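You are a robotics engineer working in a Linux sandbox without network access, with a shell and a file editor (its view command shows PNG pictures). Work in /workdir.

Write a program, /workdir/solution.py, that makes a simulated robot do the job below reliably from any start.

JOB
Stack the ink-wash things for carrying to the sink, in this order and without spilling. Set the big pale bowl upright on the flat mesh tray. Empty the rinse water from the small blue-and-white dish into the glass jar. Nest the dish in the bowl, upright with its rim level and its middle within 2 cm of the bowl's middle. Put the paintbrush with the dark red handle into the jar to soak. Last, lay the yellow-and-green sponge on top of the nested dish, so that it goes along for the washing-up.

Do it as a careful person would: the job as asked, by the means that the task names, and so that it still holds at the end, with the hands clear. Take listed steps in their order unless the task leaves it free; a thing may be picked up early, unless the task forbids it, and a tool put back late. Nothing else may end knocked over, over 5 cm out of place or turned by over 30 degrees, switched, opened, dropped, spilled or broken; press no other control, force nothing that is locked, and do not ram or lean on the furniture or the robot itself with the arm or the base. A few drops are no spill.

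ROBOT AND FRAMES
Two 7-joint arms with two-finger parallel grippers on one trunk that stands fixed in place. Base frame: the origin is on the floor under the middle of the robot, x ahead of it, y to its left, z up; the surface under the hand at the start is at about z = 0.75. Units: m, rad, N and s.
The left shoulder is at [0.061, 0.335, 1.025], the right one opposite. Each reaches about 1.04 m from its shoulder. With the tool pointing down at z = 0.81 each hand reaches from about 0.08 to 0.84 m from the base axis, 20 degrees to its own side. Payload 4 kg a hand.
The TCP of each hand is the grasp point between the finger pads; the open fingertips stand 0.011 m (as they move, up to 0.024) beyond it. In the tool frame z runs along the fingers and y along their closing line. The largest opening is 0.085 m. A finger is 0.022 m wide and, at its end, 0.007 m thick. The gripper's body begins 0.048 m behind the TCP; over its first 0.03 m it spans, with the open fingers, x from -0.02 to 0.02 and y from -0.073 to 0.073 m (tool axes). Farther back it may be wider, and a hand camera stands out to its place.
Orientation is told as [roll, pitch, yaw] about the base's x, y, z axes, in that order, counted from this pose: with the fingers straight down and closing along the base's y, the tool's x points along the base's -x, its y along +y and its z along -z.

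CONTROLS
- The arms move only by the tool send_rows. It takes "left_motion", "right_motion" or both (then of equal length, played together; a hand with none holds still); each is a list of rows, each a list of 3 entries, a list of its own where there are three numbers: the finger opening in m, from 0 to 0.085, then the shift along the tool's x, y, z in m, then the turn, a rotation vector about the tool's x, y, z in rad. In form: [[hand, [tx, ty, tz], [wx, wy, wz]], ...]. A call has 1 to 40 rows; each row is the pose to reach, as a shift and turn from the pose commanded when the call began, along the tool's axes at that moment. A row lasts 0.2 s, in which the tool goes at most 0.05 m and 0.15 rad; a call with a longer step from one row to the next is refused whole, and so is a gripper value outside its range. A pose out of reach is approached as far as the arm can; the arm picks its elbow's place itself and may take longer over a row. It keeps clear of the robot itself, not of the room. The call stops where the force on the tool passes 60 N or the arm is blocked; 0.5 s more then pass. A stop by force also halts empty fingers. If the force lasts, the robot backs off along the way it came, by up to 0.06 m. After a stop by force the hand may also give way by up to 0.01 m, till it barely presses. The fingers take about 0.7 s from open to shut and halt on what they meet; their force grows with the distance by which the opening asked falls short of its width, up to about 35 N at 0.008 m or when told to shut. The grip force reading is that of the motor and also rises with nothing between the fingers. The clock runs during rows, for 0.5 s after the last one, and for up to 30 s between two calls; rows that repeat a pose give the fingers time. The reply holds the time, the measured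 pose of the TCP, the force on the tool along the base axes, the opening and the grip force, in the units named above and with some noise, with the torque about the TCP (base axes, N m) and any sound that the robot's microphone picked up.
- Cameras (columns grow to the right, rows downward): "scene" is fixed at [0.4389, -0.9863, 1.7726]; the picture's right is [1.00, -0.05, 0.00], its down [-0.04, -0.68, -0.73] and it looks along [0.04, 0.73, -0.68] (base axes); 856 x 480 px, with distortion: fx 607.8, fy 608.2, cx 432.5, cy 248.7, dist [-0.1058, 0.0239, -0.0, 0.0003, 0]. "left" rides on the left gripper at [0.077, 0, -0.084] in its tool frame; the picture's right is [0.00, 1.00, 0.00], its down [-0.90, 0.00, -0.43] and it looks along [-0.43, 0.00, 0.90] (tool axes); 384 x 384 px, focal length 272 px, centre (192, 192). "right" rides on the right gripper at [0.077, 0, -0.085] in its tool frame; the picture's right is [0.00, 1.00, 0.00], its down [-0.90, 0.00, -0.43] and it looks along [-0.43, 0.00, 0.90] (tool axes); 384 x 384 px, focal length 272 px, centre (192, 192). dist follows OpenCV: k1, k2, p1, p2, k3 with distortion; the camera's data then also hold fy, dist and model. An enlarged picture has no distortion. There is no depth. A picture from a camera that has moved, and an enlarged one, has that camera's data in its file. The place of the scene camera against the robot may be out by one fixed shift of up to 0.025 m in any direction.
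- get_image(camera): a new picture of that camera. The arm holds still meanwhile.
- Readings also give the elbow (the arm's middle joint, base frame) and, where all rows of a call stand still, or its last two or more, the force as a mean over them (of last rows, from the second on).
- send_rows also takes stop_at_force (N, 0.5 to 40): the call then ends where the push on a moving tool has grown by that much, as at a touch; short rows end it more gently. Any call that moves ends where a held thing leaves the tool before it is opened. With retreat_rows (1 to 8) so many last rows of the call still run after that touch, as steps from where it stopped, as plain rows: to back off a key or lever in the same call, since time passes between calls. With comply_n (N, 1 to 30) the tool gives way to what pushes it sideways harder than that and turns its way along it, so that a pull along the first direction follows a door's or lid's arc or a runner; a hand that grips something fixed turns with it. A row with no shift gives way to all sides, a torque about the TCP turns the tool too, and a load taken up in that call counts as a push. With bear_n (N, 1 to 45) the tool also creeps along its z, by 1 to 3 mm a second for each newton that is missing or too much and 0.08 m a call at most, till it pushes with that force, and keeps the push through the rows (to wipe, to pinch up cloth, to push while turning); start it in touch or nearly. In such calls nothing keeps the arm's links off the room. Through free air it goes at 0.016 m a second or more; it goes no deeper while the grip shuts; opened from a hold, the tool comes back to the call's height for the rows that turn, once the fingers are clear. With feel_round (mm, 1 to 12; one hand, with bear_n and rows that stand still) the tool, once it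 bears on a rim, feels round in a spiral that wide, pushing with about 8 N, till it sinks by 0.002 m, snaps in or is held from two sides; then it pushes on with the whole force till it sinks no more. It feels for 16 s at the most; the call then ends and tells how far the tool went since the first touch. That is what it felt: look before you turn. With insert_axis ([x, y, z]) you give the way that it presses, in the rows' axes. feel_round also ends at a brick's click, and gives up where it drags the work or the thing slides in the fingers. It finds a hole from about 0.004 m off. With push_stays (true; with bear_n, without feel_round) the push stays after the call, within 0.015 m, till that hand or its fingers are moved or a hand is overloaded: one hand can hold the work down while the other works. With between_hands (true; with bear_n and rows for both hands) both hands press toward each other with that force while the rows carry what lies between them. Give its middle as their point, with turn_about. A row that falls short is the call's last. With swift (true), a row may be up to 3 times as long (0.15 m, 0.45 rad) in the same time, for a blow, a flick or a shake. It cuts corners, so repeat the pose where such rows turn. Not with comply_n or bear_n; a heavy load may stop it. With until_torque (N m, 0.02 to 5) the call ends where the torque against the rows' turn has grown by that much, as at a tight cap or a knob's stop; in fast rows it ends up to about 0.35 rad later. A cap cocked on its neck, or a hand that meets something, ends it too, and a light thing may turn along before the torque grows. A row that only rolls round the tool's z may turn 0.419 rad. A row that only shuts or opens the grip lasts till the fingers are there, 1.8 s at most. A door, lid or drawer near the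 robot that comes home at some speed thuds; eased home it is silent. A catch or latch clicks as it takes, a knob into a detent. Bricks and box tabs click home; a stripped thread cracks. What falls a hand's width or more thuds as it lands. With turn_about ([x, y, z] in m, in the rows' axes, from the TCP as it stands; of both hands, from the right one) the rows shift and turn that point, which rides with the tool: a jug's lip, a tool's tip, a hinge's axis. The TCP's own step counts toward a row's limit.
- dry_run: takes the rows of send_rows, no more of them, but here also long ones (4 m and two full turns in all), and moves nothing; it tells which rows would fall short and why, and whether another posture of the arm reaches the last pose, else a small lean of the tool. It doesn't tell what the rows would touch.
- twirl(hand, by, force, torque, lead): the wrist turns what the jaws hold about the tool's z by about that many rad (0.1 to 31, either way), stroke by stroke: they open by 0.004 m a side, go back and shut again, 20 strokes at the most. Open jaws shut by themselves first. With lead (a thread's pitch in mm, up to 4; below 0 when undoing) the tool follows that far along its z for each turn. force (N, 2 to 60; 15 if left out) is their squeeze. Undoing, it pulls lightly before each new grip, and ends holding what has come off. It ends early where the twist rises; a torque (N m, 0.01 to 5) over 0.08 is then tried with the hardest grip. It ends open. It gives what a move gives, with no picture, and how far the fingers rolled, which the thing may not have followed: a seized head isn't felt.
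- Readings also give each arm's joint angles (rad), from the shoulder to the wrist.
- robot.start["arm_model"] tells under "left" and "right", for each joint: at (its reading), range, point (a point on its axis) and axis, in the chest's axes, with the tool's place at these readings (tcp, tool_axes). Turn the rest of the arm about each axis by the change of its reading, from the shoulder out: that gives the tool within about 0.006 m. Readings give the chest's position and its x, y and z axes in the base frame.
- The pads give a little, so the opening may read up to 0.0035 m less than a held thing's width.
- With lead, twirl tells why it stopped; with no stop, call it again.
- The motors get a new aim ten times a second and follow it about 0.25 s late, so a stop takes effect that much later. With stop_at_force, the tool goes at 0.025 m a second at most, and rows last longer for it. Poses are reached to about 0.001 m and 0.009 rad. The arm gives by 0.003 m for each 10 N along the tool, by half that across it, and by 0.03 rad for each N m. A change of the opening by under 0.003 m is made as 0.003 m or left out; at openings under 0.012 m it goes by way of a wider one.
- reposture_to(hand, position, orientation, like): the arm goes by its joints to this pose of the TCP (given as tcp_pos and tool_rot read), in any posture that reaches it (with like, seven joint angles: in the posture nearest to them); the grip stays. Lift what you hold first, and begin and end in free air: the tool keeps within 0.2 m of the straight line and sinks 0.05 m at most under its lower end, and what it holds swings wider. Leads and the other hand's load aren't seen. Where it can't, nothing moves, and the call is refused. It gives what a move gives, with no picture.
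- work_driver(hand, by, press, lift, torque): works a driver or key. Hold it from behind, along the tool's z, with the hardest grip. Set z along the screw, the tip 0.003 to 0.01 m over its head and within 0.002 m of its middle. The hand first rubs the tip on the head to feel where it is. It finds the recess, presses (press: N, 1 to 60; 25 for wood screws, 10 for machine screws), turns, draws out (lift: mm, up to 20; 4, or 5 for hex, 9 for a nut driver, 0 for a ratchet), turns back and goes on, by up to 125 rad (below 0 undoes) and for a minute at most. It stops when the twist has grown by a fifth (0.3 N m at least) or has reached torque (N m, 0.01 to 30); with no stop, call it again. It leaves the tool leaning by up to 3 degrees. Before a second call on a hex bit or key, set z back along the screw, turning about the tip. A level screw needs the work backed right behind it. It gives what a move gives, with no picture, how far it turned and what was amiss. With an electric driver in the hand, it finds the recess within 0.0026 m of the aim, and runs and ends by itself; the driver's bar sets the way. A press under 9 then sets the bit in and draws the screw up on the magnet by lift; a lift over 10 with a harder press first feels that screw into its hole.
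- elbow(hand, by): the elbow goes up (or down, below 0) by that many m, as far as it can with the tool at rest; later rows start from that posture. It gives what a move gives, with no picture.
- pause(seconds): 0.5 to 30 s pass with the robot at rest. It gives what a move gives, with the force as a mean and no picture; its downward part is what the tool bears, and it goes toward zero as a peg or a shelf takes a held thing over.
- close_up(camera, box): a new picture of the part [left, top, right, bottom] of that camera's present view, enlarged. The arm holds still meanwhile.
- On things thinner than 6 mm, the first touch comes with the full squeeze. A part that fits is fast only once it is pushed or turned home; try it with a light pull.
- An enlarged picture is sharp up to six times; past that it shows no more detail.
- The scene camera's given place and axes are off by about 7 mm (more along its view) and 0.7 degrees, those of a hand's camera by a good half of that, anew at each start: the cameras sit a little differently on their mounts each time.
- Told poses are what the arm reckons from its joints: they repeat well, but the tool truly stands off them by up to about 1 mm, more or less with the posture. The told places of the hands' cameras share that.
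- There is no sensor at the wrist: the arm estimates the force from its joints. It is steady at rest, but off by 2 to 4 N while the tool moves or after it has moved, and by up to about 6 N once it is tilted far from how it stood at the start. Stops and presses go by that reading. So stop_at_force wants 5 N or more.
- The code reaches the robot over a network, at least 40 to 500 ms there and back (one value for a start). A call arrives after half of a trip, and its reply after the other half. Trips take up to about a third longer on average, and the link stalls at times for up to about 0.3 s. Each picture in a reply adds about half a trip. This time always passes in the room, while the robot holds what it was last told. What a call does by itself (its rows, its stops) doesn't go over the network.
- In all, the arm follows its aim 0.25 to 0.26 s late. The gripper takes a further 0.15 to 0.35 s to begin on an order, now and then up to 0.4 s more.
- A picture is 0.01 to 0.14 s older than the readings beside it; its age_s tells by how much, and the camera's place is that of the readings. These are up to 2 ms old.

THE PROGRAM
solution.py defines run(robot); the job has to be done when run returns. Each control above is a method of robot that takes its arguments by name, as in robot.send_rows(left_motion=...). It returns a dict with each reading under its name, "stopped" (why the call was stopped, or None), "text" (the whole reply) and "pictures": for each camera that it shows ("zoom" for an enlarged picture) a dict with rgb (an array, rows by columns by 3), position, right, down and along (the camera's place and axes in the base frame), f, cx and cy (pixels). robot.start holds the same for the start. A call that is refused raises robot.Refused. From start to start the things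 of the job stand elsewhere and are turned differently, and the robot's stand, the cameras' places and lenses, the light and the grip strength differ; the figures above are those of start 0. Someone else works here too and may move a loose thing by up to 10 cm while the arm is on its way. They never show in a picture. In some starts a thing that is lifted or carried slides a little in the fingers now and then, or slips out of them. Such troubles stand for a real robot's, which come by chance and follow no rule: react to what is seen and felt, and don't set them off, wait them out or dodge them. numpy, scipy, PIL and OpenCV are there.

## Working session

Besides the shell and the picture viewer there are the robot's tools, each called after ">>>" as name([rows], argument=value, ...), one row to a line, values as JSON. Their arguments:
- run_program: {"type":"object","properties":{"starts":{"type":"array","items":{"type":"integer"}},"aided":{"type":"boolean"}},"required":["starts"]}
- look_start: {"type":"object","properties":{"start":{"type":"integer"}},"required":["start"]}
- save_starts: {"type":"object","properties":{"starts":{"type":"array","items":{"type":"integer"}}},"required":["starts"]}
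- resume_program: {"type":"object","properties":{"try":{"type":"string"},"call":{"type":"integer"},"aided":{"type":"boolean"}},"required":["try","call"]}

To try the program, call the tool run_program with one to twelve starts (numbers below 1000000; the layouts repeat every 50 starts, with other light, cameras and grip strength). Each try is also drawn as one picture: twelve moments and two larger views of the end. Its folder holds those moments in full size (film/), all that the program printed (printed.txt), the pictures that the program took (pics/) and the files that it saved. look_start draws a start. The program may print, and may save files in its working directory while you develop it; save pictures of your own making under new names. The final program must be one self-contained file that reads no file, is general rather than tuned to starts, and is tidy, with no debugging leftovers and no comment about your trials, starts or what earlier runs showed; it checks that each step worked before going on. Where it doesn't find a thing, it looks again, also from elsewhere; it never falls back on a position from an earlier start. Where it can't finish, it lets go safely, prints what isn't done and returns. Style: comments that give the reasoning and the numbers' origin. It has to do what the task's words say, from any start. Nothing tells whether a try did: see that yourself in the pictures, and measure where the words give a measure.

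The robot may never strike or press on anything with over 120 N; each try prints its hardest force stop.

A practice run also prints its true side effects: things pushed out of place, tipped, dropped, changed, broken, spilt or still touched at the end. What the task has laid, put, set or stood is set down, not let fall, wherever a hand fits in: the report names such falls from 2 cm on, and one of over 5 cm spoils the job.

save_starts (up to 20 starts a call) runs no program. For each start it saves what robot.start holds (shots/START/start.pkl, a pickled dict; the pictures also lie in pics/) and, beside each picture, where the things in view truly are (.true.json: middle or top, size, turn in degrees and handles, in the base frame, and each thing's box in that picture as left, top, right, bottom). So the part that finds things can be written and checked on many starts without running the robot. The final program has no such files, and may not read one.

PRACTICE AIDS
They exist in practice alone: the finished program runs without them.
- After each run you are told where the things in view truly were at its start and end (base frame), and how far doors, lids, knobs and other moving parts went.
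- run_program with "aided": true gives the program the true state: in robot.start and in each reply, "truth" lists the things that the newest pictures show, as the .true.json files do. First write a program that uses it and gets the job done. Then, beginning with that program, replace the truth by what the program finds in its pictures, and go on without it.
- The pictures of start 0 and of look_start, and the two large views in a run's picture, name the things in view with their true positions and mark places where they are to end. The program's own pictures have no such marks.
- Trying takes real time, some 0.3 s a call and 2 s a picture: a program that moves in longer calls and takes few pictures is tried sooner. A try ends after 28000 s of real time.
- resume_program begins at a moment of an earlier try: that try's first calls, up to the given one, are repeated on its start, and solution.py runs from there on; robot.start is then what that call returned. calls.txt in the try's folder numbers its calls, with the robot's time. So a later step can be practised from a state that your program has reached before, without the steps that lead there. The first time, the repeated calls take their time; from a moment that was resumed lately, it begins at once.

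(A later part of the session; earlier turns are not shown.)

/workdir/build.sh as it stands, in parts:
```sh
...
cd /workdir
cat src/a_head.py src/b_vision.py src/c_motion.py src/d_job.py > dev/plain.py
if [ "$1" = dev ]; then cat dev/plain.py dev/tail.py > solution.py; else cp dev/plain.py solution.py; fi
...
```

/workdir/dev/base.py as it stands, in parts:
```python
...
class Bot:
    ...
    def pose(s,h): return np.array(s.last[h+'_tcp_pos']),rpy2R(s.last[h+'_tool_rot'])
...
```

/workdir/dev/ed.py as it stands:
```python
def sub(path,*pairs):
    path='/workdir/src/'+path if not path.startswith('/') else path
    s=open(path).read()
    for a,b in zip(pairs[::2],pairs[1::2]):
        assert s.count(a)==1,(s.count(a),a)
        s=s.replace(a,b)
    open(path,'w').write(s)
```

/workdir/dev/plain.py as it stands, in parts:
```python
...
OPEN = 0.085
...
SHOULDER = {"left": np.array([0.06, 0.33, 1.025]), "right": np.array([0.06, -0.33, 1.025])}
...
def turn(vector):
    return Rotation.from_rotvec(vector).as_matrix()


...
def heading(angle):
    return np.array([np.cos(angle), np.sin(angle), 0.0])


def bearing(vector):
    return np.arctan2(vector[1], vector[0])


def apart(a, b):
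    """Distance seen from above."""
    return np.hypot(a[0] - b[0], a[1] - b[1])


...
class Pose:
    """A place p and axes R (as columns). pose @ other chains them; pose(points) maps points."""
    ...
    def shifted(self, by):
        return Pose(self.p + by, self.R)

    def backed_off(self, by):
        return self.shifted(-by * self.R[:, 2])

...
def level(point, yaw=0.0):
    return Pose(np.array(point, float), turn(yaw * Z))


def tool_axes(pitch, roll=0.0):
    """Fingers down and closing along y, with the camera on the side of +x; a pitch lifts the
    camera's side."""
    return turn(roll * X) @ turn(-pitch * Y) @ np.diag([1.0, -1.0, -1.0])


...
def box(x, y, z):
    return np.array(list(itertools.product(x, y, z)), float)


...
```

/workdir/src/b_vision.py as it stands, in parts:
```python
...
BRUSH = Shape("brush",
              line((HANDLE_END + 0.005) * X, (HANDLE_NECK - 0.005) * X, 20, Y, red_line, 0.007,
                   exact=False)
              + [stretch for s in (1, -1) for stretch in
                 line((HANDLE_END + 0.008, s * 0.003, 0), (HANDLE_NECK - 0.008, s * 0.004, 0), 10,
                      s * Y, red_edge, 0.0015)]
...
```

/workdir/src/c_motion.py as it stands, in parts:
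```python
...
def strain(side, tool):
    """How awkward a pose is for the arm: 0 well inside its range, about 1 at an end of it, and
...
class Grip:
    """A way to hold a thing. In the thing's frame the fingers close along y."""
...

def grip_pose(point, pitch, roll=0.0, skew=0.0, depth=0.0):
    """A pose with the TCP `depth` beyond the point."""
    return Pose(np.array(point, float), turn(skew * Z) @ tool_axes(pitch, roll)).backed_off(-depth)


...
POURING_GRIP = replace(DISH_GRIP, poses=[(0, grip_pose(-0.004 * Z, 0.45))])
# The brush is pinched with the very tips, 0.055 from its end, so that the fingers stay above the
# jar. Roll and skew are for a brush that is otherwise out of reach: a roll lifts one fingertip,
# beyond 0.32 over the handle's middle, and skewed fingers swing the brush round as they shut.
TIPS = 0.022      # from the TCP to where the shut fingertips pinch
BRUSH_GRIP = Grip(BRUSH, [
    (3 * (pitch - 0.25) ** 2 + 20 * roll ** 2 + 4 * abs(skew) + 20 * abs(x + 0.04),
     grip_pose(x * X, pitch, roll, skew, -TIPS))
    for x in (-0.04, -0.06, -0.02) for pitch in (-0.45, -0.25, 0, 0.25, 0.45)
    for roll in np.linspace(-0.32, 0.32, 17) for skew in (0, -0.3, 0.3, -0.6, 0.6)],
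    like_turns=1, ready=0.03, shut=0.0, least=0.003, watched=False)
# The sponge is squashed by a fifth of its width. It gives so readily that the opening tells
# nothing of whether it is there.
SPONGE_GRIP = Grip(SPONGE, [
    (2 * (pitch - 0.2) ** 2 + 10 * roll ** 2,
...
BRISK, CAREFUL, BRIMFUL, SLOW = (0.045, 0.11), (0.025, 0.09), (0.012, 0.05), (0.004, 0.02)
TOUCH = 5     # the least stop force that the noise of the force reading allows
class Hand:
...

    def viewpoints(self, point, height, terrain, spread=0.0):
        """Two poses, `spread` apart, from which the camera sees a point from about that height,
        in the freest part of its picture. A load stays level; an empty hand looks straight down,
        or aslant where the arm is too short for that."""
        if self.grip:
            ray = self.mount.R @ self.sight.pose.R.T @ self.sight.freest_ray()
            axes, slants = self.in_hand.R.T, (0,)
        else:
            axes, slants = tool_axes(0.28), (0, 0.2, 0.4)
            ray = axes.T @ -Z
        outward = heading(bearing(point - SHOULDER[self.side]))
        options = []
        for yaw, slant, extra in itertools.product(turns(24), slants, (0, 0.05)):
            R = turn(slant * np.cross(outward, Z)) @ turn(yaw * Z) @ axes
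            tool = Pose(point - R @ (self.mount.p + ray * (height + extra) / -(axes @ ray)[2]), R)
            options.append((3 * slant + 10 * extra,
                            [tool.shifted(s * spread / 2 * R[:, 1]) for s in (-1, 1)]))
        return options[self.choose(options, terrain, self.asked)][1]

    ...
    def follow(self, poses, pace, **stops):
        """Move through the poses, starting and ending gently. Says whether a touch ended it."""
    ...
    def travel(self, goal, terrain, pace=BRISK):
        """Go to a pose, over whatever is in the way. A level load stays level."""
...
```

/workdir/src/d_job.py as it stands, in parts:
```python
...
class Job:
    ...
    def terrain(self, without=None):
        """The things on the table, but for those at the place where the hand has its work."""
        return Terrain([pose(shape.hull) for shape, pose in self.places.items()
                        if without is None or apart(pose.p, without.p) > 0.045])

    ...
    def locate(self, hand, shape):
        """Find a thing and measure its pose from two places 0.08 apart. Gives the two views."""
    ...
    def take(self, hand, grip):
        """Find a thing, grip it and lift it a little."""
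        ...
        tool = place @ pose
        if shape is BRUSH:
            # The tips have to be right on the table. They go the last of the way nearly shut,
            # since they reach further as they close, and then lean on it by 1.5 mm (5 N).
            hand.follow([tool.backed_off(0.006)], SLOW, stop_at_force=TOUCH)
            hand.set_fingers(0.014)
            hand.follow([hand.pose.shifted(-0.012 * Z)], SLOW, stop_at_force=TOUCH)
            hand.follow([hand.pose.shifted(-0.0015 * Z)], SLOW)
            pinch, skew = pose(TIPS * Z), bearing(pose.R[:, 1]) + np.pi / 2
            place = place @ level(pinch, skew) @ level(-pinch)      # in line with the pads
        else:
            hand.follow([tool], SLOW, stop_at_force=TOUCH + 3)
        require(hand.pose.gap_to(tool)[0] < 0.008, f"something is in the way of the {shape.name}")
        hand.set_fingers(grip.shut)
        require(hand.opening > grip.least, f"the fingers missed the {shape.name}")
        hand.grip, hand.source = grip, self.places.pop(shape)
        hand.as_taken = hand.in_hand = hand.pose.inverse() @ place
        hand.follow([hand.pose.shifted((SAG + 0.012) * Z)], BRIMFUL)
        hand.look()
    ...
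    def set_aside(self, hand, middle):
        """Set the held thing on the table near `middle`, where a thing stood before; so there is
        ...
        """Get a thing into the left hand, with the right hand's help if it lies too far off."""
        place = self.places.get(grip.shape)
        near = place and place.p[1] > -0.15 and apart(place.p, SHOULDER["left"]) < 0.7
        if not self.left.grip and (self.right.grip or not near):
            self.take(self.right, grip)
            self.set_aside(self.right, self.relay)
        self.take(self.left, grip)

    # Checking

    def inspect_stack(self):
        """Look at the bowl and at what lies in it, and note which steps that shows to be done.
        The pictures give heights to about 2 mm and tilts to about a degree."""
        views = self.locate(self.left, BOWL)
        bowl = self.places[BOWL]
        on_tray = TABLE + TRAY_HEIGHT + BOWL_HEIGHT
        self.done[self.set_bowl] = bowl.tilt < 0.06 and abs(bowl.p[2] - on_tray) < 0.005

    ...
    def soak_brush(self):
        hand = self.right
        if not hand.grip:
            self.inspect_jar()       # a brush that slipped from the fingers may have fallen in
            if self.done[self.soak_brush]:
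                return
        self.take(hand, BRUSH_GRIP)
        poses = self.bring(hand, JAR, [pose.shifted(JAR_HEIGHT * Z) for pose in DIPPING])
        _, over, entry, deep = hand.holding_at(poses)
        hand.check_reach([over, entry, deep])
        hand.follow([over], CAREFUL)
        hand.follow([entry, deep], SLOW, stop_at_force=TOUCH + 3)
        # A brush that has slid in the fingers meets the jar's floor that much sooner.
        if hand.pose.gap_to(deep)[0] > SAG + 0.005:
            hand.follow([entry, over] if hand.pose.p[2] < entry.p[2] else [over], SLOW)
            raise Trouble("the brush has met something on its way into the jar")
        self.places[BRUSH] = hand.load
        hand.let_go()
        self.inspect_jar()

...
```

```bash
cd /workdir; cat src/b_vision.py; cat dev/exp_base.py; cat dev/exp_pinch.py; cat dev/tail.py
```

```text
# ------------------------------------------------------------------------------------------------
# Pictures
# ------------------------------------------------------------------------------------------------
def told_pose(picture):
    axes = np.column_stack([picture[name] for name in ("right", "down", "along")])
    return Pose(np.array(picture["position"]), turn(turn_vector(axes)))


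class View:
    """A picture taken from `pose`. Its colours are given relative to that of the bare table,
    which undoes the camera's colour cast."""

    def __init__(self, picture, pose, table_colour):
        self.pose, self.focal = pose, picture["f"]
        self.centre = np.array([picture["cx"], picture["cy"]]) - 0.5   # pixel 0 spans 0 to 1
        # The offset of 10 keeps the grain of dark parts from counting as colour.
        smooth = cv2.GaussianBlur(picture["rgb"].astype(np.float32), (0, 0), 0.6)
        self.rgb = (smooth + 10) / np.float32(table_colour + 10)
        self.free = np.pad(np.ones(np.subtract(smooth.shape[:2], 4), np.uint8), 2)

    def project(self, points):
        local = self.pose.inverse()(points)
        flat = local[..., :2] / np.maximum(local[..., 2:], 0.005)
        return np.clip(flat * self.focal + self.centre, -2e4, 2e4)

    def hide(self, hull):
        """Leave out the part of the picture that a convex body covers."""
        corners = cv2.convexHull(np.round(self.project(hull)).astype(np.int32))
        cv2.fillConvexPoly(self.free, corners, 0)
        cv2.polylines(self.free, [corners], True, 0, 3)

    def pixel_size(self, point):
        return np.linalg.norm(point - self.pose.p) / self.focal

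    def sample(self, points):
        """The colours at a two-dimensional array of points, and which of them show."""
        pixels = self.project(points).astype(np.float32)
        colours = cv2.remap(self.rgb, pixels, None, cv2.INTER_LINEAR,
                            borderMode=cv2.BORDER_REPLICATE)
        return colours, cv2.remap(self.free, pixels, None, cv2.INTER_NEAREST) > 0

    def freest_ray(self):
        """The direction to the middle of the widest free part of the picture."""
        room = cv2.distanceTransform(self.free, cv2.DIST_L2, 5)
        pixel = np.argwhere(room > 0.95 * room.max()).mean(0)[::-1]
        return self.pose.R @ np.append((pixel - self.centre) / self.focal, 1)


def plan_grid(area, z, step):
    """Points of the level plane z over area = (least x, greatest x, least y, greatest y)."""
    x, y = np.meshgrid(np.arange(area[0], area[1], step), np.arange(area[2], area[3], step),
                       indexing="ij")
    return np.dstack([x, y, np.full_like(x, z)])


def around(point, reach):
    return point[0] - reach, point[0] + reach, point[1] - reach, point[1] + reach


# ------------------------------------------------------------------------------------------------
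# Outlines. A cue gets the colours inside, on and outside a supposed outline, and says how much
# they look like it; each is scaled so that a clear case gives 1 or more.
# ------------------------------------------------------------------------------------------------
def contrast(a, b):
    return 2 * (a - b) / (a + b)


def brightness(colour):
    return (colour[..., 0] + colour[..., 1] + colour[..., 2]) / 3


def paleness(colour):
    """0 on the brown table and in its shadows, about 0.7 on white or grey."""
    return contrast(colour[..., 2], colour[..., 0])


def greenness(colour):
    """About 0 on brown, yellow, white and blue-grey, 0.6 on the sponge's top."""
    red, green, blue = np.moveaxis(colour, -1, 0)
    return contrast(green, red) + np.minimum(contrast(green, blue), 0)


def redness(colour):
    """About 0 on brown, white and grey, 0.8 on the brush's handle."""
    return contrast(colour[..., 0], colour[..., 1]) + contrast(colour[..., 2], colour[..., 1])


def unlikeness(a, b):
    return np.abs(contrast(brightness(a), brightness(b))) + np.abs(paleness(a) - paleness(b))


def pale_edge(inside, on, outside):
    return (contrast(inside[..., 2], outside[..., 2])
            + 0.5 * (paleness(inside) - paleness(outside))) / 0.45


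def china_edge(inside, on, outside):
    """The dish's cream rim is paler than the table, and warmer than the blue-grey bowl."""
    warmer = np.minimum(contrast(inside[..., 0], outside[..., 0]), paleness(inside) - 0.1) / 0.2
    return np.maximum(pale_edge(inside, on, outside), warmer)


def pale_face(inside, on, outside):
    return paleness(on) / 0.35


def black_edge(inside, on, outside):
    return contrast(brightness(outside), brightness(inside)) / 0.3


def dark_line(inside, on, outside):
    return contrast(np.minimum(brightness(inside), brightness(outside)), brightness(on)) / 0.2


def steel_line(inside, on, outside):
    """Steel is greyer than the table, whether it mirrors light or dark; a shadow is not. The
    mesh inside the tray's rim is partly steel too, but never as bright as a white card."""
    greyer = paleness(on) - paleness(outside)
    ridge = np.minimum(greyer, 0.5 * greyer + paleness(on) - paleness(inside))
    return np.minimum(ridge, 0.5 - contrast(brightness(inside), brightness(outside))) / 0.15


def green_edge(inside, on, outside):
    return (greenness(inside) - greenness(outside)) / 0.35


def red_line(inside, on, outside):
    """A dark red line on a plain ground. Purple pencils are bluer, and have gaudy neighbours."""
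    ground = np.maximum(np.abs(redness(inside)), np.abs(redness(outside)))
    return np.minimum(redness(on) - ground, 0.8 - paleness(on)) / 0.3


def red_edge(inside, on, outside):
    return (redness(inside) - redness(outside)) / 0.3


def any_line(inside, on, outside):
    return np.minimum(unlikeness(on, inside), unlikeness(on, outside)) / 0.3


@dataclass
class Stretch:
    """Points of an outline in the thing's own frame, with its directions there. Colours are
    compared `gap` to either side, or 1.2 pixels where that is more."""
    points: np.ndarray
    normals: np.ndarray     # outward
    tangents: np.ndarray
    cue: object
    gap: float
    exact: bool             # whether the cue peaks sharply enough to measure by


def ring(radius, count, cue, gap, exact=True):
    normals = np.array([heading(a) for a in turns(count)])
    return [Stretch(radius * normals, normals, np.cross(Z, normals), cue, gap, exact)]


def line(start, end, count, normal, cue, gap, exact=True):
    tangent = np.subtract(end, start) / np.linalg.norm(np.subtract(end, start))
    return [Stretch(np.linspace(start, end, count), np.tile(normal, (count, 1)),
                    np.tile(tangent, (count, 1)), cue, gap, exact)]


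def rectangle(length, width, corner, cue, gap):
    a, b = length / 2, width / 2
    return [stretch for s in (1, -1) for stretch in
            line((corner - a, s * b, 0), (a - corner, s * b, 0), 18, s * Y, cue, gap)
            + line((s * a, corner - b, 0), (s * a, b - corner, 0), 12, s * X, cue, gap)]


@dataclass(eq=False)
class Shape:
    """How a thing looks. Its frame lies in the middle of its outline, with z up."""
    name: str
    outline: list
    slack: float              # how far a true edge may lie off the ideal one
    hull: np.ndarray = None   # corners of a convex body that holds it
    height: float = 0.0       # of the outline above what the thing stands on
    floors: tuple = (TABLE,)  # what it may stand on during the job
    yaws: tuple = (0.0,)      # the turns to try in a search


BOWL_INSIDE = TABLE + TRAY_HEIGHT + BOWL_FLOOR
HANDLE_END, HANDLE_NECK = -BRUSH_LENGTH / 2, HANDLE_LENGTH - BRUSH_LENGTH / 2

# Bowl and dish are out of round by 1 mm and 0.5 mm. Blur makes the bowl look 0.5 mm wider in
# radius, and the sponge 2 mm wider all round.
BOWL = Shape("bowl", ring(BOWL_RADIUS + 0.0005, 72, pale_edge, 0.001), 0.002,
             revolved(BOWL_PROFILE), BOWL_HEIGHT, (TABLE, TABLE + TRAY_HEIGHT))
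DISH = Shape("dish", ring(DISH_RADIUS, 72, china_edge, 0.0007)
             + ring(DISH_RADIUS - 0.006, 24, pale_face, 0.001, exact=False), 0.0012,
             revolved(DISH_PROFILE), DISH_HEIGHT, (TABLE, BOWL_INSIDE))
JAR = Shape("jar", ring(JAR_RIM, 72, dark_line, 0.0025), 0.001,
            revolved([(JAR_RADIUS, 0), (JAR_RADIUS, -JAR_HEIGHT)]), JAR_HEIGHT - 0.001)
TRAY = Shape("tray", rectangle(TRAY_LENGTH, TRAY_WIDTH, 0.006, steel_line, 0.003), 0.0015,
             box((-0.5, 0.5), (-0.5, 0.5), (-1, 0)) * (TRAY_LENGTH, TRAY_WIDTH, TRAY_HEIGHT),
             TRAY_HEIGHT - 0.001, yaws=turns(72)[:36])
SPONGE = Shape("sponge", rectangle(SPONGE_LENGTH + 0.004, SPONGE_WIDTH + 0.004, 0.01, green_edge,
                                   0.0015), 0.0025,
               box((-0.5, 0.5), (-0.5, 0.5), (-0.94, 0.06))
               * (SPONGE_LENGTH, SPONGE_WIDTH, SPONGE_HEIGHT),
               0.94 * SPONGE_HEIGHT, (TABLE, BOWL_INSIDE + DISH_HEIGHT), turns(72)[:36])
# The brush's x points to the bristles. Its handle has a gleam down the middle, so it is measured
# by its sides and ends. Ferrule and bristles only tell which way round it lies.
BRUSH = Shape("brush",
              line((HANDLE_END + 0.005) * X, (HANDLE_NECK - 0.005) * X, 20, Y, red_line, 0.007,
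                   exact=False)
              + [stretch for s in (1, -1) for stretch in
                 line((HANDLE_END + 0.008, s * 0.003, 0), (HANDLE_NECK - 0.008, s * 0.004, 0), 10,
                      s * Y, red_edge, 0.0015)]
              + line((HANDLE_END, -0.001, 0), (HANDLE_END, 0.001, 0), 3, -X, red_edge, 0.002)
              + line((HANDLE_NECK, -0.001, 0), (HANDLE_NECK, 0.001, 0), 3, X, red_edge, 0.002)
              + line((HANDLE_NECK + 0.006) * X, (BRUSH_LENGTH / 2 - 0.005) * X, 12, Y, any_line,
                     0.010, exact=False), 0.0015,
              box(np.linspace(-0.5, 0.5, 9) * BRUSH_LENGTH, (-0.006, 0.006), (-0.004, 0.004)),
              HANDLE_RADIUS, yaws=turns(90))
# The black pads of the open fingers as their own camera sees them, in the tool frame.
PADS = Shape("pads", [
    stretch for y in (0.0426, -0.0426) for stretch in
    line((-0.004, y, 0.011), (0.007, y, 0.011), 20, Z, black_edge, 0.001)
    + line((0.0135, y, 0.002), (0.0135, y, -0.012), 10, X, black_edge, 0.0015)
    + line((-0.0101, y, 0.004), (-0.0101, y, -0.012), 10, -X, black_edge, 0.0015)], 0.0006)


def search(view, shape, area, z):
    """Up to three likely level poses of a shape at height z with its middle in `area`."""
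    step = 0.002
    border = int(np.linalg.norm(shape.hull[:, :2], axis=1).max() / step) + 3
    grid = plan_grid(np.add(area, step * border * np.array([-1, 1, -1, 1])), z, step)
    colours, seen = view.sample(grid)
    seen = cv2.erode(seen.astype(np.uint8), np.ones((5, 5), np.uint8)).astype(np.float32)
    rows, columns = seen.shape[0] - 2 * border, seen.shape[1] - 2 * border
    answers = {}

    def answer(stretch, normal):
        """The cue at every cell, for outlines that face this way (to the nearest 15 degrees)."""
        key = stretch.cue, round(bearing(normal) / (np.pi / 12)) % 24
        if key not in answers:
            dx, dy, _ = heading(key[1] * np.pi / 12) * max(stretch.gap, 0.003) / step
            inside, outside = (
                cv2.warpAffine(colours, np.float32([[1, 0, s * dy], [0, 1, s * dx]]),
                               seen.shape[::-1], borderMode=cv2.BORDER_REPLICATE) for s in (1, -1))
            cue = np.clip(stretch.cue(inside, colours, outside), -0.3, 1)
            # A line may pass between two cells; each takes on most of its neighbours' answer.
            answers[key] = seen * (0.7 * cv2.dilate(cue, np.ones((3, 3), np.uint8)) + 0.3 * cue)
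        return answers[key]

    best, best_yaw = np.zeros((2, rows, columns), np.float32)
    points = sum(len(stretch.points) for stretch in shape.outline)
    for yaw in shape.yaws:
        total, shown = np.zeros((2, rows, columns), np.float32)
        axes = turn(yaw * Z)
        for stretch in shape.outline:
            cells = np.round(stretch.points @ axes.T / step).astype(int) + border
            for (i, j, _), normal in zip(cells, stretch.normals @ axes.T):
                total += answer(stretch, normal)[i:i + rows, j:j + columns]
                shown += seen[i:i + rows, j:j + columns]
        score = total / (0.75 * shown + 0.25 * points)     # a hidden part counts a little against
        best_yaw[score > best] = yaw
        best = np.maximum(best, score)
    poses = []
    while len(poses) < 3 and best.max() > 0.3:
        i, j = np.unravel_index(best.argmax(), best.shape)
        poses.append(level(grid[i + border, j + border], best_yaw[i, j]))
        cv2.circle(best, (int(j), int(i)), int(0.025 / step), 0, -1)
    return poses


@dataclass
class Sighting:
    pose: Pose
    match: float      # the share of the outline in view that looks as it should
    shown: float      # the share of the outline that is in view

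    @property
    def worth(self):
        return self.match * (0.4 + 0.6 * self.shown)


def trace(view, stretch, pose, reach):
    """Look along each normal, up to `reach` either way, for where the cue peaks. Gives the
    peaks' offsets, their strengths, and which points are in view."""
    pixel = view.pixel_size(pose.p)
    step = min(0.0005, pixel / 2)
    gap = int(round(max(stretch.gap, 1.2 * pixel) / step))
    span = int(reach / step) + 1
    offsets = step * np.arange(-span - gap, span + gap + 1)
    points = stretch.points[:, None] + offsets[:, None] * stretch.normals[:, None]
    sideways = stretch.tangents[:, None] * min(0.001, pixel)
    samples = [view.sample(pose(points + side * sideways)) for side in (-1, 0, 1)]
    colours, seen = sum(colours for colours, _ in samples) / 3, samples[1][1]
    cue = stretch.cue(colours[:, :-2 * gap], colours[:, gap:-gap], colours[:, 2 * gap:])
    usable = seen[:, :-2 * gap] & seen[:, 2 * gap:]
    cue, offsets = np.where(usable, cue, -1), offsets[gap:-gap]
    # Of two like peaks the nearer wins; its place is the middle of its upper part.
    peak = (cue * (1 - 0.3 * (offsets / reach) ** 2)).argmax(1)
    strength = cue[np.arange(len(cue)), peak]
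    close = np.abs(np.arange(len(offsets)) - peak[:, None]) <= gap + 1
    weight = np.maximum(cue - 0.6 * strength[:, None], 1e-6) * close
    return weight @ offsets / weight.sum(1), strength, usable[:, span]


# How far a fit may expect a pose to differ from its guess: along x, y, z, and turned about them.
# One view tells little of height and tilt; two views from different places tell all. A thing
# between the flat pads can slide along them, but hardly turn.
ONE_VIEW = np.array([0.02, 0.02, 0.004, 0, 0, 0.3])
TWO_VIEWS = np.array([0.02, 0.02, 0.02, 0.2, 0.2, 0.3])
IN_PLACE = np.array([0.005, 0.005, 0, 0, 0, 0.03])
IN_HAND = np.array([0.008, 0.002, 0.008, 0, 0, 0])


def fit(views, shape, guess, freedom, reaches=(0.007, 0.004, 0.003)):
    """Move a guessed pose till the shape's outline lies on the edges in the views."""
    free = freedom > 0
    scaled = np.zeros(free.sum())

    def pose_at(values):
        step = np.zeros(6)
        step[free] = values * freedom[free]
        return guess.nudged(step)

    for reach in reaches:
        pose, edges = pose_at(scaled), []
        for view, stretch in itertools.product(views, shape.outline):
            offset, strength, seen = trace(view, stretch, pose, reach)
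            use = seen & (strength > 0.3)
            if stretch.exact and use.any():
                points = stretch.points[use]
                found = view.project(pose(points + offset[use, None] * stretch.normals[use]))
                along = view.project(pose(points + 0.001 * stretch.tangents[use]))
                along = along - view.project(pose(points))
                across = along[:, ::-1] * (1, -1) / (np.linalg.norm(along, axis=1)[:, None] + 1e-9)
                weight = np.minimum(strength[use], 1) * view.pixel_size(pose.p) / shape.slack
                edges.append((view, points, found, across * weight[:, None]))

        def misfit(values):
            pose = pose_at(values)
            gaps = [((view.project(pose(points)) - found) * across).sum(1)
                    for view, points, found, across in edges]
            return np.concatenate(gaps + [values / 2])

        scaled = least_squares(misfit, scaled, loss="cauchy", max_nfev=15).x

    pose, good, shown = pose_at(scaled), [], []
    for view, stretch in itertools.product(views, shape.outline):
        offset, strength, seen = trace(view, stretch, pose, 0.004)
        slack = max(shape.slack, 0.7 * view.pixel_size(pose.p)) if stretch.exact else np.inf
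        good.extend(seen * np.clip(strength, 0, 1) * (np.abs(offset) < slack))
        shown.extend(seen)
    return Sighting(pose, sum(good) / max(sum(shown), 1), float(np.mean(shown)))


def best_of(sightings):
    return max(sightings, key=lambda sighting: sighting.worth, default=Sighting(None, 0.0, 0.0))


def spot(view, shape, area):
    """The best sighting of a thing that stands level somewhere in `area`."""
    return best_of(fit([view], shape, pose, ONE_VIEW) for floor in shape.floors
                   for pose in search(view, shape, area, floor + shape.height))

import os, json
def _quick(robot):
    job = Job(robot)
    T = {t['name']: t for t in robot.start['truth'] if 'centre' in t}
    job.places[JAR] = level(at_height(T['water jar']['centre'], TABLE + JAR.height))
    job.places[DISH] = level(at_height(T['ink dish']['centre'], TABLE + DISH.height))
    hand = job.right
    job.left.swing_to(job.left.resting); hand.swing_to(hand.resting)
    return job, hand

def _take(job, hand):
    grip = POURING_GRIP; place = job.places[DISH]
    ways = [(cost, place @ level(ORIGIN, yaw), pose) for yaw in turns(24) for cost, pose in grip.poses]
    options = [(cost, [(frame @ pose).backed_off(0.05), frame @ pose]) for cost, frame, pose in ways]
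    _, place, pose = ways[hand.choose(options, job.terrain(place), grip.ready)]
    hand.travel((place @ pose).backed_off(0.05), job.terrain())
    hand.follow([place @ pose], SLOW, stop_at_force=8)
    hand.set_fingers(grip.shut)
    hand.grip, hand.source = grip, job.places.pop(DISH)
    hand.as_taken = hand.in_hand = hand.pose.inverse() @ place
    hand.follow([hand.pose.shifted(0.03 * Z)], BRIMFUL)

def _zoom(robot, point, half=40):
    c = robot.start['pictures']['scene']
    l = told_pose(c).inverse()(point); u = l[:2] / l[2] * c['f'] + (c['cx'], c['cy'])
    return robot.close_up(camera='scene', box=[int(u[0] - half), int(u[1] - half), int(u[0] + half), int(u[1] + half)])['pictures']['zoom']['rgb']


def run(robot):
    job, hand = _quick(robot)
    def truth():
        t = [t for t in robot.get_image(camera='right')['truth'] if t['name'] == 'wash brush' and 'centre' in t][0]
        return level(at_height(t['centre'], 0.754), np.radians(t['yaw']))
    t = [t for t in robot.start['truth'] if t['name'] == 'wash brush' and 'centre' in t][0]
    place = level(at_height(t['centre'], 0.754), np.radians(t['yaw']))
    for pitch, roll, skew, press in CASES:
        best = min((max(strain('right', place @ grip_pose(-0.04 * X, sp * pitch, sr * roll, sk * skew, -TIPS)), 0) + 0.3 * (sp < 0), sp, sr, sk) for sp in (1, -1) for sr in (1, -1) for sk in (1, -1))
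        _, sp, sr, sk = best
        pose = grip_pose(-0.04 * X, sp * pitch, sr * roll, sk * skew, -TIPS)
        hand.asked = 0.04 if skew else 0.03
        hand.travel((place @ pose).backed_off(0.05), job.terrain())
        place = truth(); tool = place @ pose
        hand.follow([tool.backed_off(0.006)], SLOW, stop_at_force=TOUCH)
        hand.set_fingers(0.014)
        hand.follow([hand.pose.shifted(-0.012 * Z)], SLOW, stop_at_force=TOUCH)
        hand.follow([hand.pose.shifted(-press * Z)], SLOW)
        z = hand.pose.p[2]; hand.set_fingers(0.0); o = hand.opening; low = hand.pose
        hand.follow([low.shifted(0.03 * Z)], BRIMFUL)
        t = [t for t in robot.get_image(camera='right')['truth'] if t['name'] == 'wash brush' and 'centre' in t][0]
        print(sp * pitch, sr * roll, sk * skew, press, 'z', round(z, 4), 'op', o, hand.opening, 'brush z', t['centre'][2], 'turned', round(t['yaw'] - np.degrees(bearing(place.R[:, 0]))))
        hand.follow([low], SLOW); hand.set_fingers(0.03); hand.follow([low.backed_off(0.05)], CAREFUL)
        place = truth()
CASES = [(0, r, 0, 0.0015) for r in (0.25, 0.32, 0.4)] + [(0, r, 0, 0.004) for r in (0.4, 0.47)] + [(0.25, r, 0, 0.0015) for r in (0.15, 0.25, 0.32)] + [(0.45, r, 0, 0.0015) for r in (0, 0.1, 0.2)] + [(0.55, 0, 0, 0.0015), (0.45, 0.28, 0, 0.004), (0.5, 0, 0.5, 0.0015), (0.5, 0, 0.9, 0.0015)]


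# ======================= development logging (not part of the final program) =======================
import pickle as _pk, time as _time, traceback as _tb, builtins as _bi
_LOG=[]; _TRUTH={}; _F=open('dev.txt','w'); _ST={'t':0,'depth':0,'calls':0}
_NM={'bowl':'water bowl','tray':'mesh tray','dish':'ink dish','jar':'water jar','brush':'wash brush','sponge':'sponge'}
np.set_printoptions(precision=3,suppress=True,linewidth=200)
def _p(*a):
    _bi.print(f"[{_ST['t']:6.1f} c{_ST['calls']:3d}]"+' '*_ST['depth'],*a,file=_F,flush=True)
def print(*a):
    _p('PRINT',*a); _bi.print(f"{_ST['t']:.0f}s",*a)
class _Proxy:
    def __init__(s,r):
        s._r=r; s.start=r.start; s.Refused=r.Refused; s._upd(r.start); s.last=r.start
        for c in('left','right'): _LOG.append(dict(tag='start',cam=c,pic=r.start['pictures'][c],truth=dict(_TRUTH),fits=[]))
    def _upd(s,rep):
        for t in rep.get('truth') or []:
            if 'centre' in t and t['name'] in _NM.values():
                o=_TRUTH.get(t['name'])
                t=dict(t,at=len(_LOG)); _TRUTH[t['name']]=t
    def __getattr__(s,name):
        def call(**kw):
            _ST['calls']+=1
            try: rep=getattr(s._r,name)(**kw)
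            except s._r.Refused as e:
                _p('REFUSED',name,str(e)[:300]); raise
            if 't' in rep: _ST['t']=rep['t']
            if name=='get_image':
                s._upd(rep); _LOG.append(dict(tag=f"{len(_LOG)} t{_ST['t']:.0f}",cam=kw['camera'],pic=rep['pictures'][kw['camera']],truth=dict(_TRUTH),fits=[]))
            elif name=='dry_run': _p('dry',rep['text'][:200])
            else:
                h=kw.get('hand') or ('left' if 'left_motion' in kw else 'right')
                extra=[l[:230] for l in rep['text'].split('\n') if not l.startswith(('left_','right_','chest','t:','left joints','right joints'))]
                _p(name,h,len(kw.get(h+'_motion',[])),np.array(rep[h+'_tcp_pos']),'J',np.round(rep[h+'_joint angles'],2),'op',rep[h+'_opening'],'F',rep[h+'_wrist_force'],*extra)
            return rep
        return call
def _err(shape,pose):
    t=_TRUTH.get(_NM.get(shape.name))
    if not t or pose is None: return ''
    half={'bowl':0.0255,'dish':0.0135,'jar':0.0465,'tray':0.0075,'sponge':0.014,'brush':0}[shape.name]
    return f"err {np.round(1000*(pose(-half*Z)-t['centre']),1)} true tilt {t.get('tilt')}"+('' if t['at']>=len(_LOG)-2 else ' (stale)')
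def _wrap(cls,name,after=None,show=True):
    f=getattr(cls,name)
    def g(self,*a,**k):
        if show: _p('>',name,*[getattr(x,'side',None) or getattr(x,'name',None) or getattr(getattr(x,'shape',None),'name','') for x in a])
        _ST['depth']+=show
        try: r=f(self,*a,**k)
        finally: _ST['depth']-=show
        if after: after(self,r,*a)
        return r
    setattr(cls,name,g)
_fit=fit
def fit(views,shape,guess,freedom,*a):
    r=_fit(views,shape,guess,freedom,*a); r.shape=shape; r.views=views
    if freedom is IN_PLACE or (freedom is TWO_VIEWS and r.worth>0.3) or shape is PADS: _note('confirm' if freedom is IN_PLACE else 'fit',r)
    return r
def _note(what,r):
    if r.pose is None: _p(what,'nothing'); return
    _p(f"#{len(_LOG)-1}",what,r.shape.name,f"m{r.match:.2f} s{r.shown:.2f}",r.pose.p,f"tilt {np.degrees(r.pose.tilt):.1f}",_err(r.shape,r.pose))
    for v in r.views:
        if hasattr(v,'idx'):
            _LOG[v.idx]['fits'].append((what,r.shape.name,r.match,r.pose.p,r.pose.R)); _LOG[v.idx]['free']=np.packbits(v.free)
_best=best_of
def best_of(s):
    s=list(s); r=_best(s)
    if not getattr(r,'noted',0): _note('best',r); r.noted=1
    return r
def _view(self,v,picture):
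    for i,e in enumerate(_LOG):
        if e['pic'] is picture: v.idx=i; e['view']=(v.pose.p,v.pose.R,self.table_colour); e['opening']=self.opening; e['tool']=(self.pose.p,self.pose.R); e['free']=np.packbits(v.free)
_wrap(Hand,'view',_view,False)
def _ml(self,seen,view):
    t=_TRUTH.get(_NM[self.grip.shape.name]); L=self.load
    d=self.pose.inverse()(np.array(t['centre'])) if t else ''
    _p(f"#{len(_LOG)-1} load",self.grip.shape.name,'seen' if seen else 'NOT SEEN',L.p,f"tilt {np.degrees(L.tilt):.1f}",_err(self.grip.shape,L),'true in tool',d)
    _LOG[-1]['fits'].append(('load',self.grip.shape.name,float(seen),L.p,L.R)); _LOG[-1]['was']=self._was
_ml0=Hand.measure_load
def _ml1(self,view):
    self._was=(self.grip.shape.name,self.load.p,self.load.R); r=_ml0(self,view); _ml(self,r,view); return r
Hand.measure_load=_ml1
def _chosen(self,i,options,terrain,opening):
    c,P=options[i]; _p('chose',i,'of',len(options),f"cost {c:.2f} strain",np.array([strain(self.side,p) for p in P]),'crowd',[float(terrain.crowding(p(self.points(opening)))) for p in P],'J',np.round(arm_posture(self.side,P[-1]),2))
_wrap(Hand,'choose',_chosen,False)
for _n in 'survey locate take bring set_down set_aside inspect_stack inspect_jar set_bowl empty_dish nest_dish soak_brush lay_sponge recover'.split(): _wrap(Job,_n)
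_run=run
def run(robot):
    t0=_time.process_time()
    try: _run(_Proxy(robot))
    except Exception:
        _p(_tb.format_exc()); raise
    finally:
        _p('cpu',_time.process_time()-t0); _pk.dump(_LOG,open('log.pkl','wb'))
```

```bash
cd /workdir; cat dev/ed.py; cat dev/tr.sh; cp -r src src_ctx4; cat > dev/p5a.py <<'EOF'
from ed import sub
sub('c_motion.py',
'''def grip_pose(point, pitch, roll=0.0, skew=0.0, depth=0.0):
    """A pose with the TCP `depth` beyond the point."""
    return Pose(np.array(point, float), turn(skew * Z) @ tool_axes(pitch, roll)).backed_off(-depth)
''',
'''def grip_pose(point, pitch, roll=0.0, yaw=0.0, depth=0.0):
    """A pose with the TCP `depth` beyond the point."""
    return Pose(np.array(point, float), turn(yaw * Z) @ tool_axes(pitch, roll)).backed_off(-depth)
''',
'''# The brush is pinched with the very tips, 0.055 from its end, so that the fingers stay above the
# jar. Roll and skew are for a brush that is otherwise out of reach: a roll lifts one fingertip,
# beyond 0.32 over the handle's middle, and skewed fingers swing the brush round as they shut.
TIPS = 0.022      # from the TCP to where the shut fingertips pinch
BRUSH_GRIP = Grip(BRUSH, [
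    (3 * (pitch - 0.25) ** 2 + 20 * roll ** 2 + 4 * abs(skew) + 20 * abs(x + 0.04),
     grip_pose(x * X, pitch, roll, skew, -TIPS))
    for x in (-0.04, -0.06, -0.02) for pitch in (-0.45, -0.25, 0, 0.25, 0.45)
    for roll in np.linspace(-0.32, 0.32, 17) for skew in (0, -0.3, 0.3, -0.6, 0.6)],
    like_turns=1, ready=0.03, shut=0.0, least=0.003, watched=False)
''',
'''# The brush is pinched with the very tips, 0.055 from its end, so that the fingers stay above the
# jar. A roll adds reach but lifts one fingertip, from about 0.3 on over the handle's middle.
TIPS = 0.022      # from the TCP to where the shut fingertips pinch
BRUSH_GRIP = Grip(BRUSH, [
    (3 * (pitch - 0.25) ** 2 + 20 * roll ** 2, grip_pose(-0.04 * X, pitch, roll, depth=-TIPS))
    for pitch in (0, 0.25, 0.45) for roll in np.linspace(-0.16, 0.16, 9)],
    like_turns=1, ready=0.03, shut=0.0, least=0.003, watched=False)
# A brush that lies too far off for that is first fetched nearer, held in whichever way reaches.
FETCHING_GRIP = replace(BRUSH_GRIP, poses=[
    (pitch ** 2 + 20 * roll ** 2 + 10 * abs(x), grip_pose(x * X, pitch, roll, yaw, -TIPS))
    for x in (-0.03, 0, 0.03) for pitch in (0.1, 0.25, 0.4, 0.55) for yaw in (0, np.pi)
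    for roll in np.linspace(-0.24, 0.24, 13)])
''',
'''    def viewpoints(self, point, height''',
'''    def can_reach(self, grip, place):
        return any(strain(self.side, place @ pose) < 0.9 for _, pose in grip.poses)

    def viewpoints(self, point, height''')
sub('d_job.py',
'''            pinch, skew = pose(TIPS * Z), bearing(pose.R[:, 1]) + np.pi / 2
            place = place @ level(pinch, skew) @ level(-pinch)      # in line with the pads
''', '',
'''    # Checking
''',
'''    def rake_brush(self):
        """Draw the brush's nearer end 0.04 toward the shoulder with the shut fingertips. That
        turns it by some 20 degrees, so that the hand can lean along it. The hand leans by 0.6,
        which puts its tips 0.19 further out, and comes down 0.015 clear of the brush."""
        hand, shoulder = self.right, SHOULDER["right"]
        end = min(self.places[BRUSH](box((-0.06, 0.06), (0,), (0,))),
                  key=lambda point: apart(point, shoulder))
        outward = heading(bearing(end - shoulder))
        behind = grip_pose(end + 0.03 * outward, 0.6, yaw=bearing(outward), depth=-TIPS)
        hand.asked = 0.0
        hand.travel(behind.shifted(0.04 * Z), self.terrain())
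        hand.follow([behind.shifted(-0.01 * Z)], SLOW, stop_at_force=TOUCH)
        low = hand.pose.shifted(0.002 * Z)
        hand.follow([low, low.shifted(-0.055 * outward)], SLOW, stop_at_force=2 * TOUCH)
        hand.follow([hand.pose.shifted(0.01 * outward + 0.05 * Z)], CAREFUL)
        hand.asked = OPEN

    def fetch_brush(self):
        """If the brush lies too far off to be gripped for the jar, lay it where the bowl stood."""
        hand = self.right
        if BRUSH in self.places and not hand.can_reach(BRUSH_GRIP, self.places[BRUSH]):
            self.locate(hand, BRUSH)
            if not hand.can_reach(FETCHING_GRIP, self.places[BRUSH]):
                self.rake_brush()
            self.take(hand, FETCHING_GRIP)
        if hand.grip is FETCHING_GRIP:
            self.set_aside(hand, self.relay)

    # Checking
''',
'''        self.take(hand, BRUSH_GRIP)
''',
'''        self.fetch_brush()
        self.take(hand, BRUSH_GRIP)
''')
EOF
cd dev && python p5a.py && cd .. && ./build.sh dev; grep -n "soak_brush" runs/010_start7/dev.txt | head -3
```

```text
def sub(path,*pairs):
    path='/workdir/src/'+path if not path.startswith('/') else path
    s=open(path).read()
    for a,b in zip(pairs[::2],pairs[1::2]):
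        assert s.count(a)==1,(s.count(a),a)
        s=s.replace(a,b)
    open(path,'w').write(s)
#!/bin/bash
# dev/tr.sh run start t0 t1 [regex]
f=$(ls -d /workdir/runs/$1_start$2)/dev.txt
echo "== $1/$2"
awk -v a=$3 -v b=$4 '{t=substr($0,2,6)+0; if(t>=a&&t<=b) print}' $f | grep -E "${5:-.}" | sed -E 's/stopped in row ([0-9]+) \([a-z]+ hand\): the force on the tool changed[^;]*;.*/STOP \1/; s/send_rows (l|r)[a-z]+/\1/; s/ +/ /g; s/\[ /[/g; s/ \]/]/g; s/true tilt/tt/' | cut -c1-${W:-210}
1460 solution.py
179:[ 253.2 c109] > soak_brush
209:[ 293.4 c128] > soak_brush
239:[ 331.4 c147] > soak_brush
```

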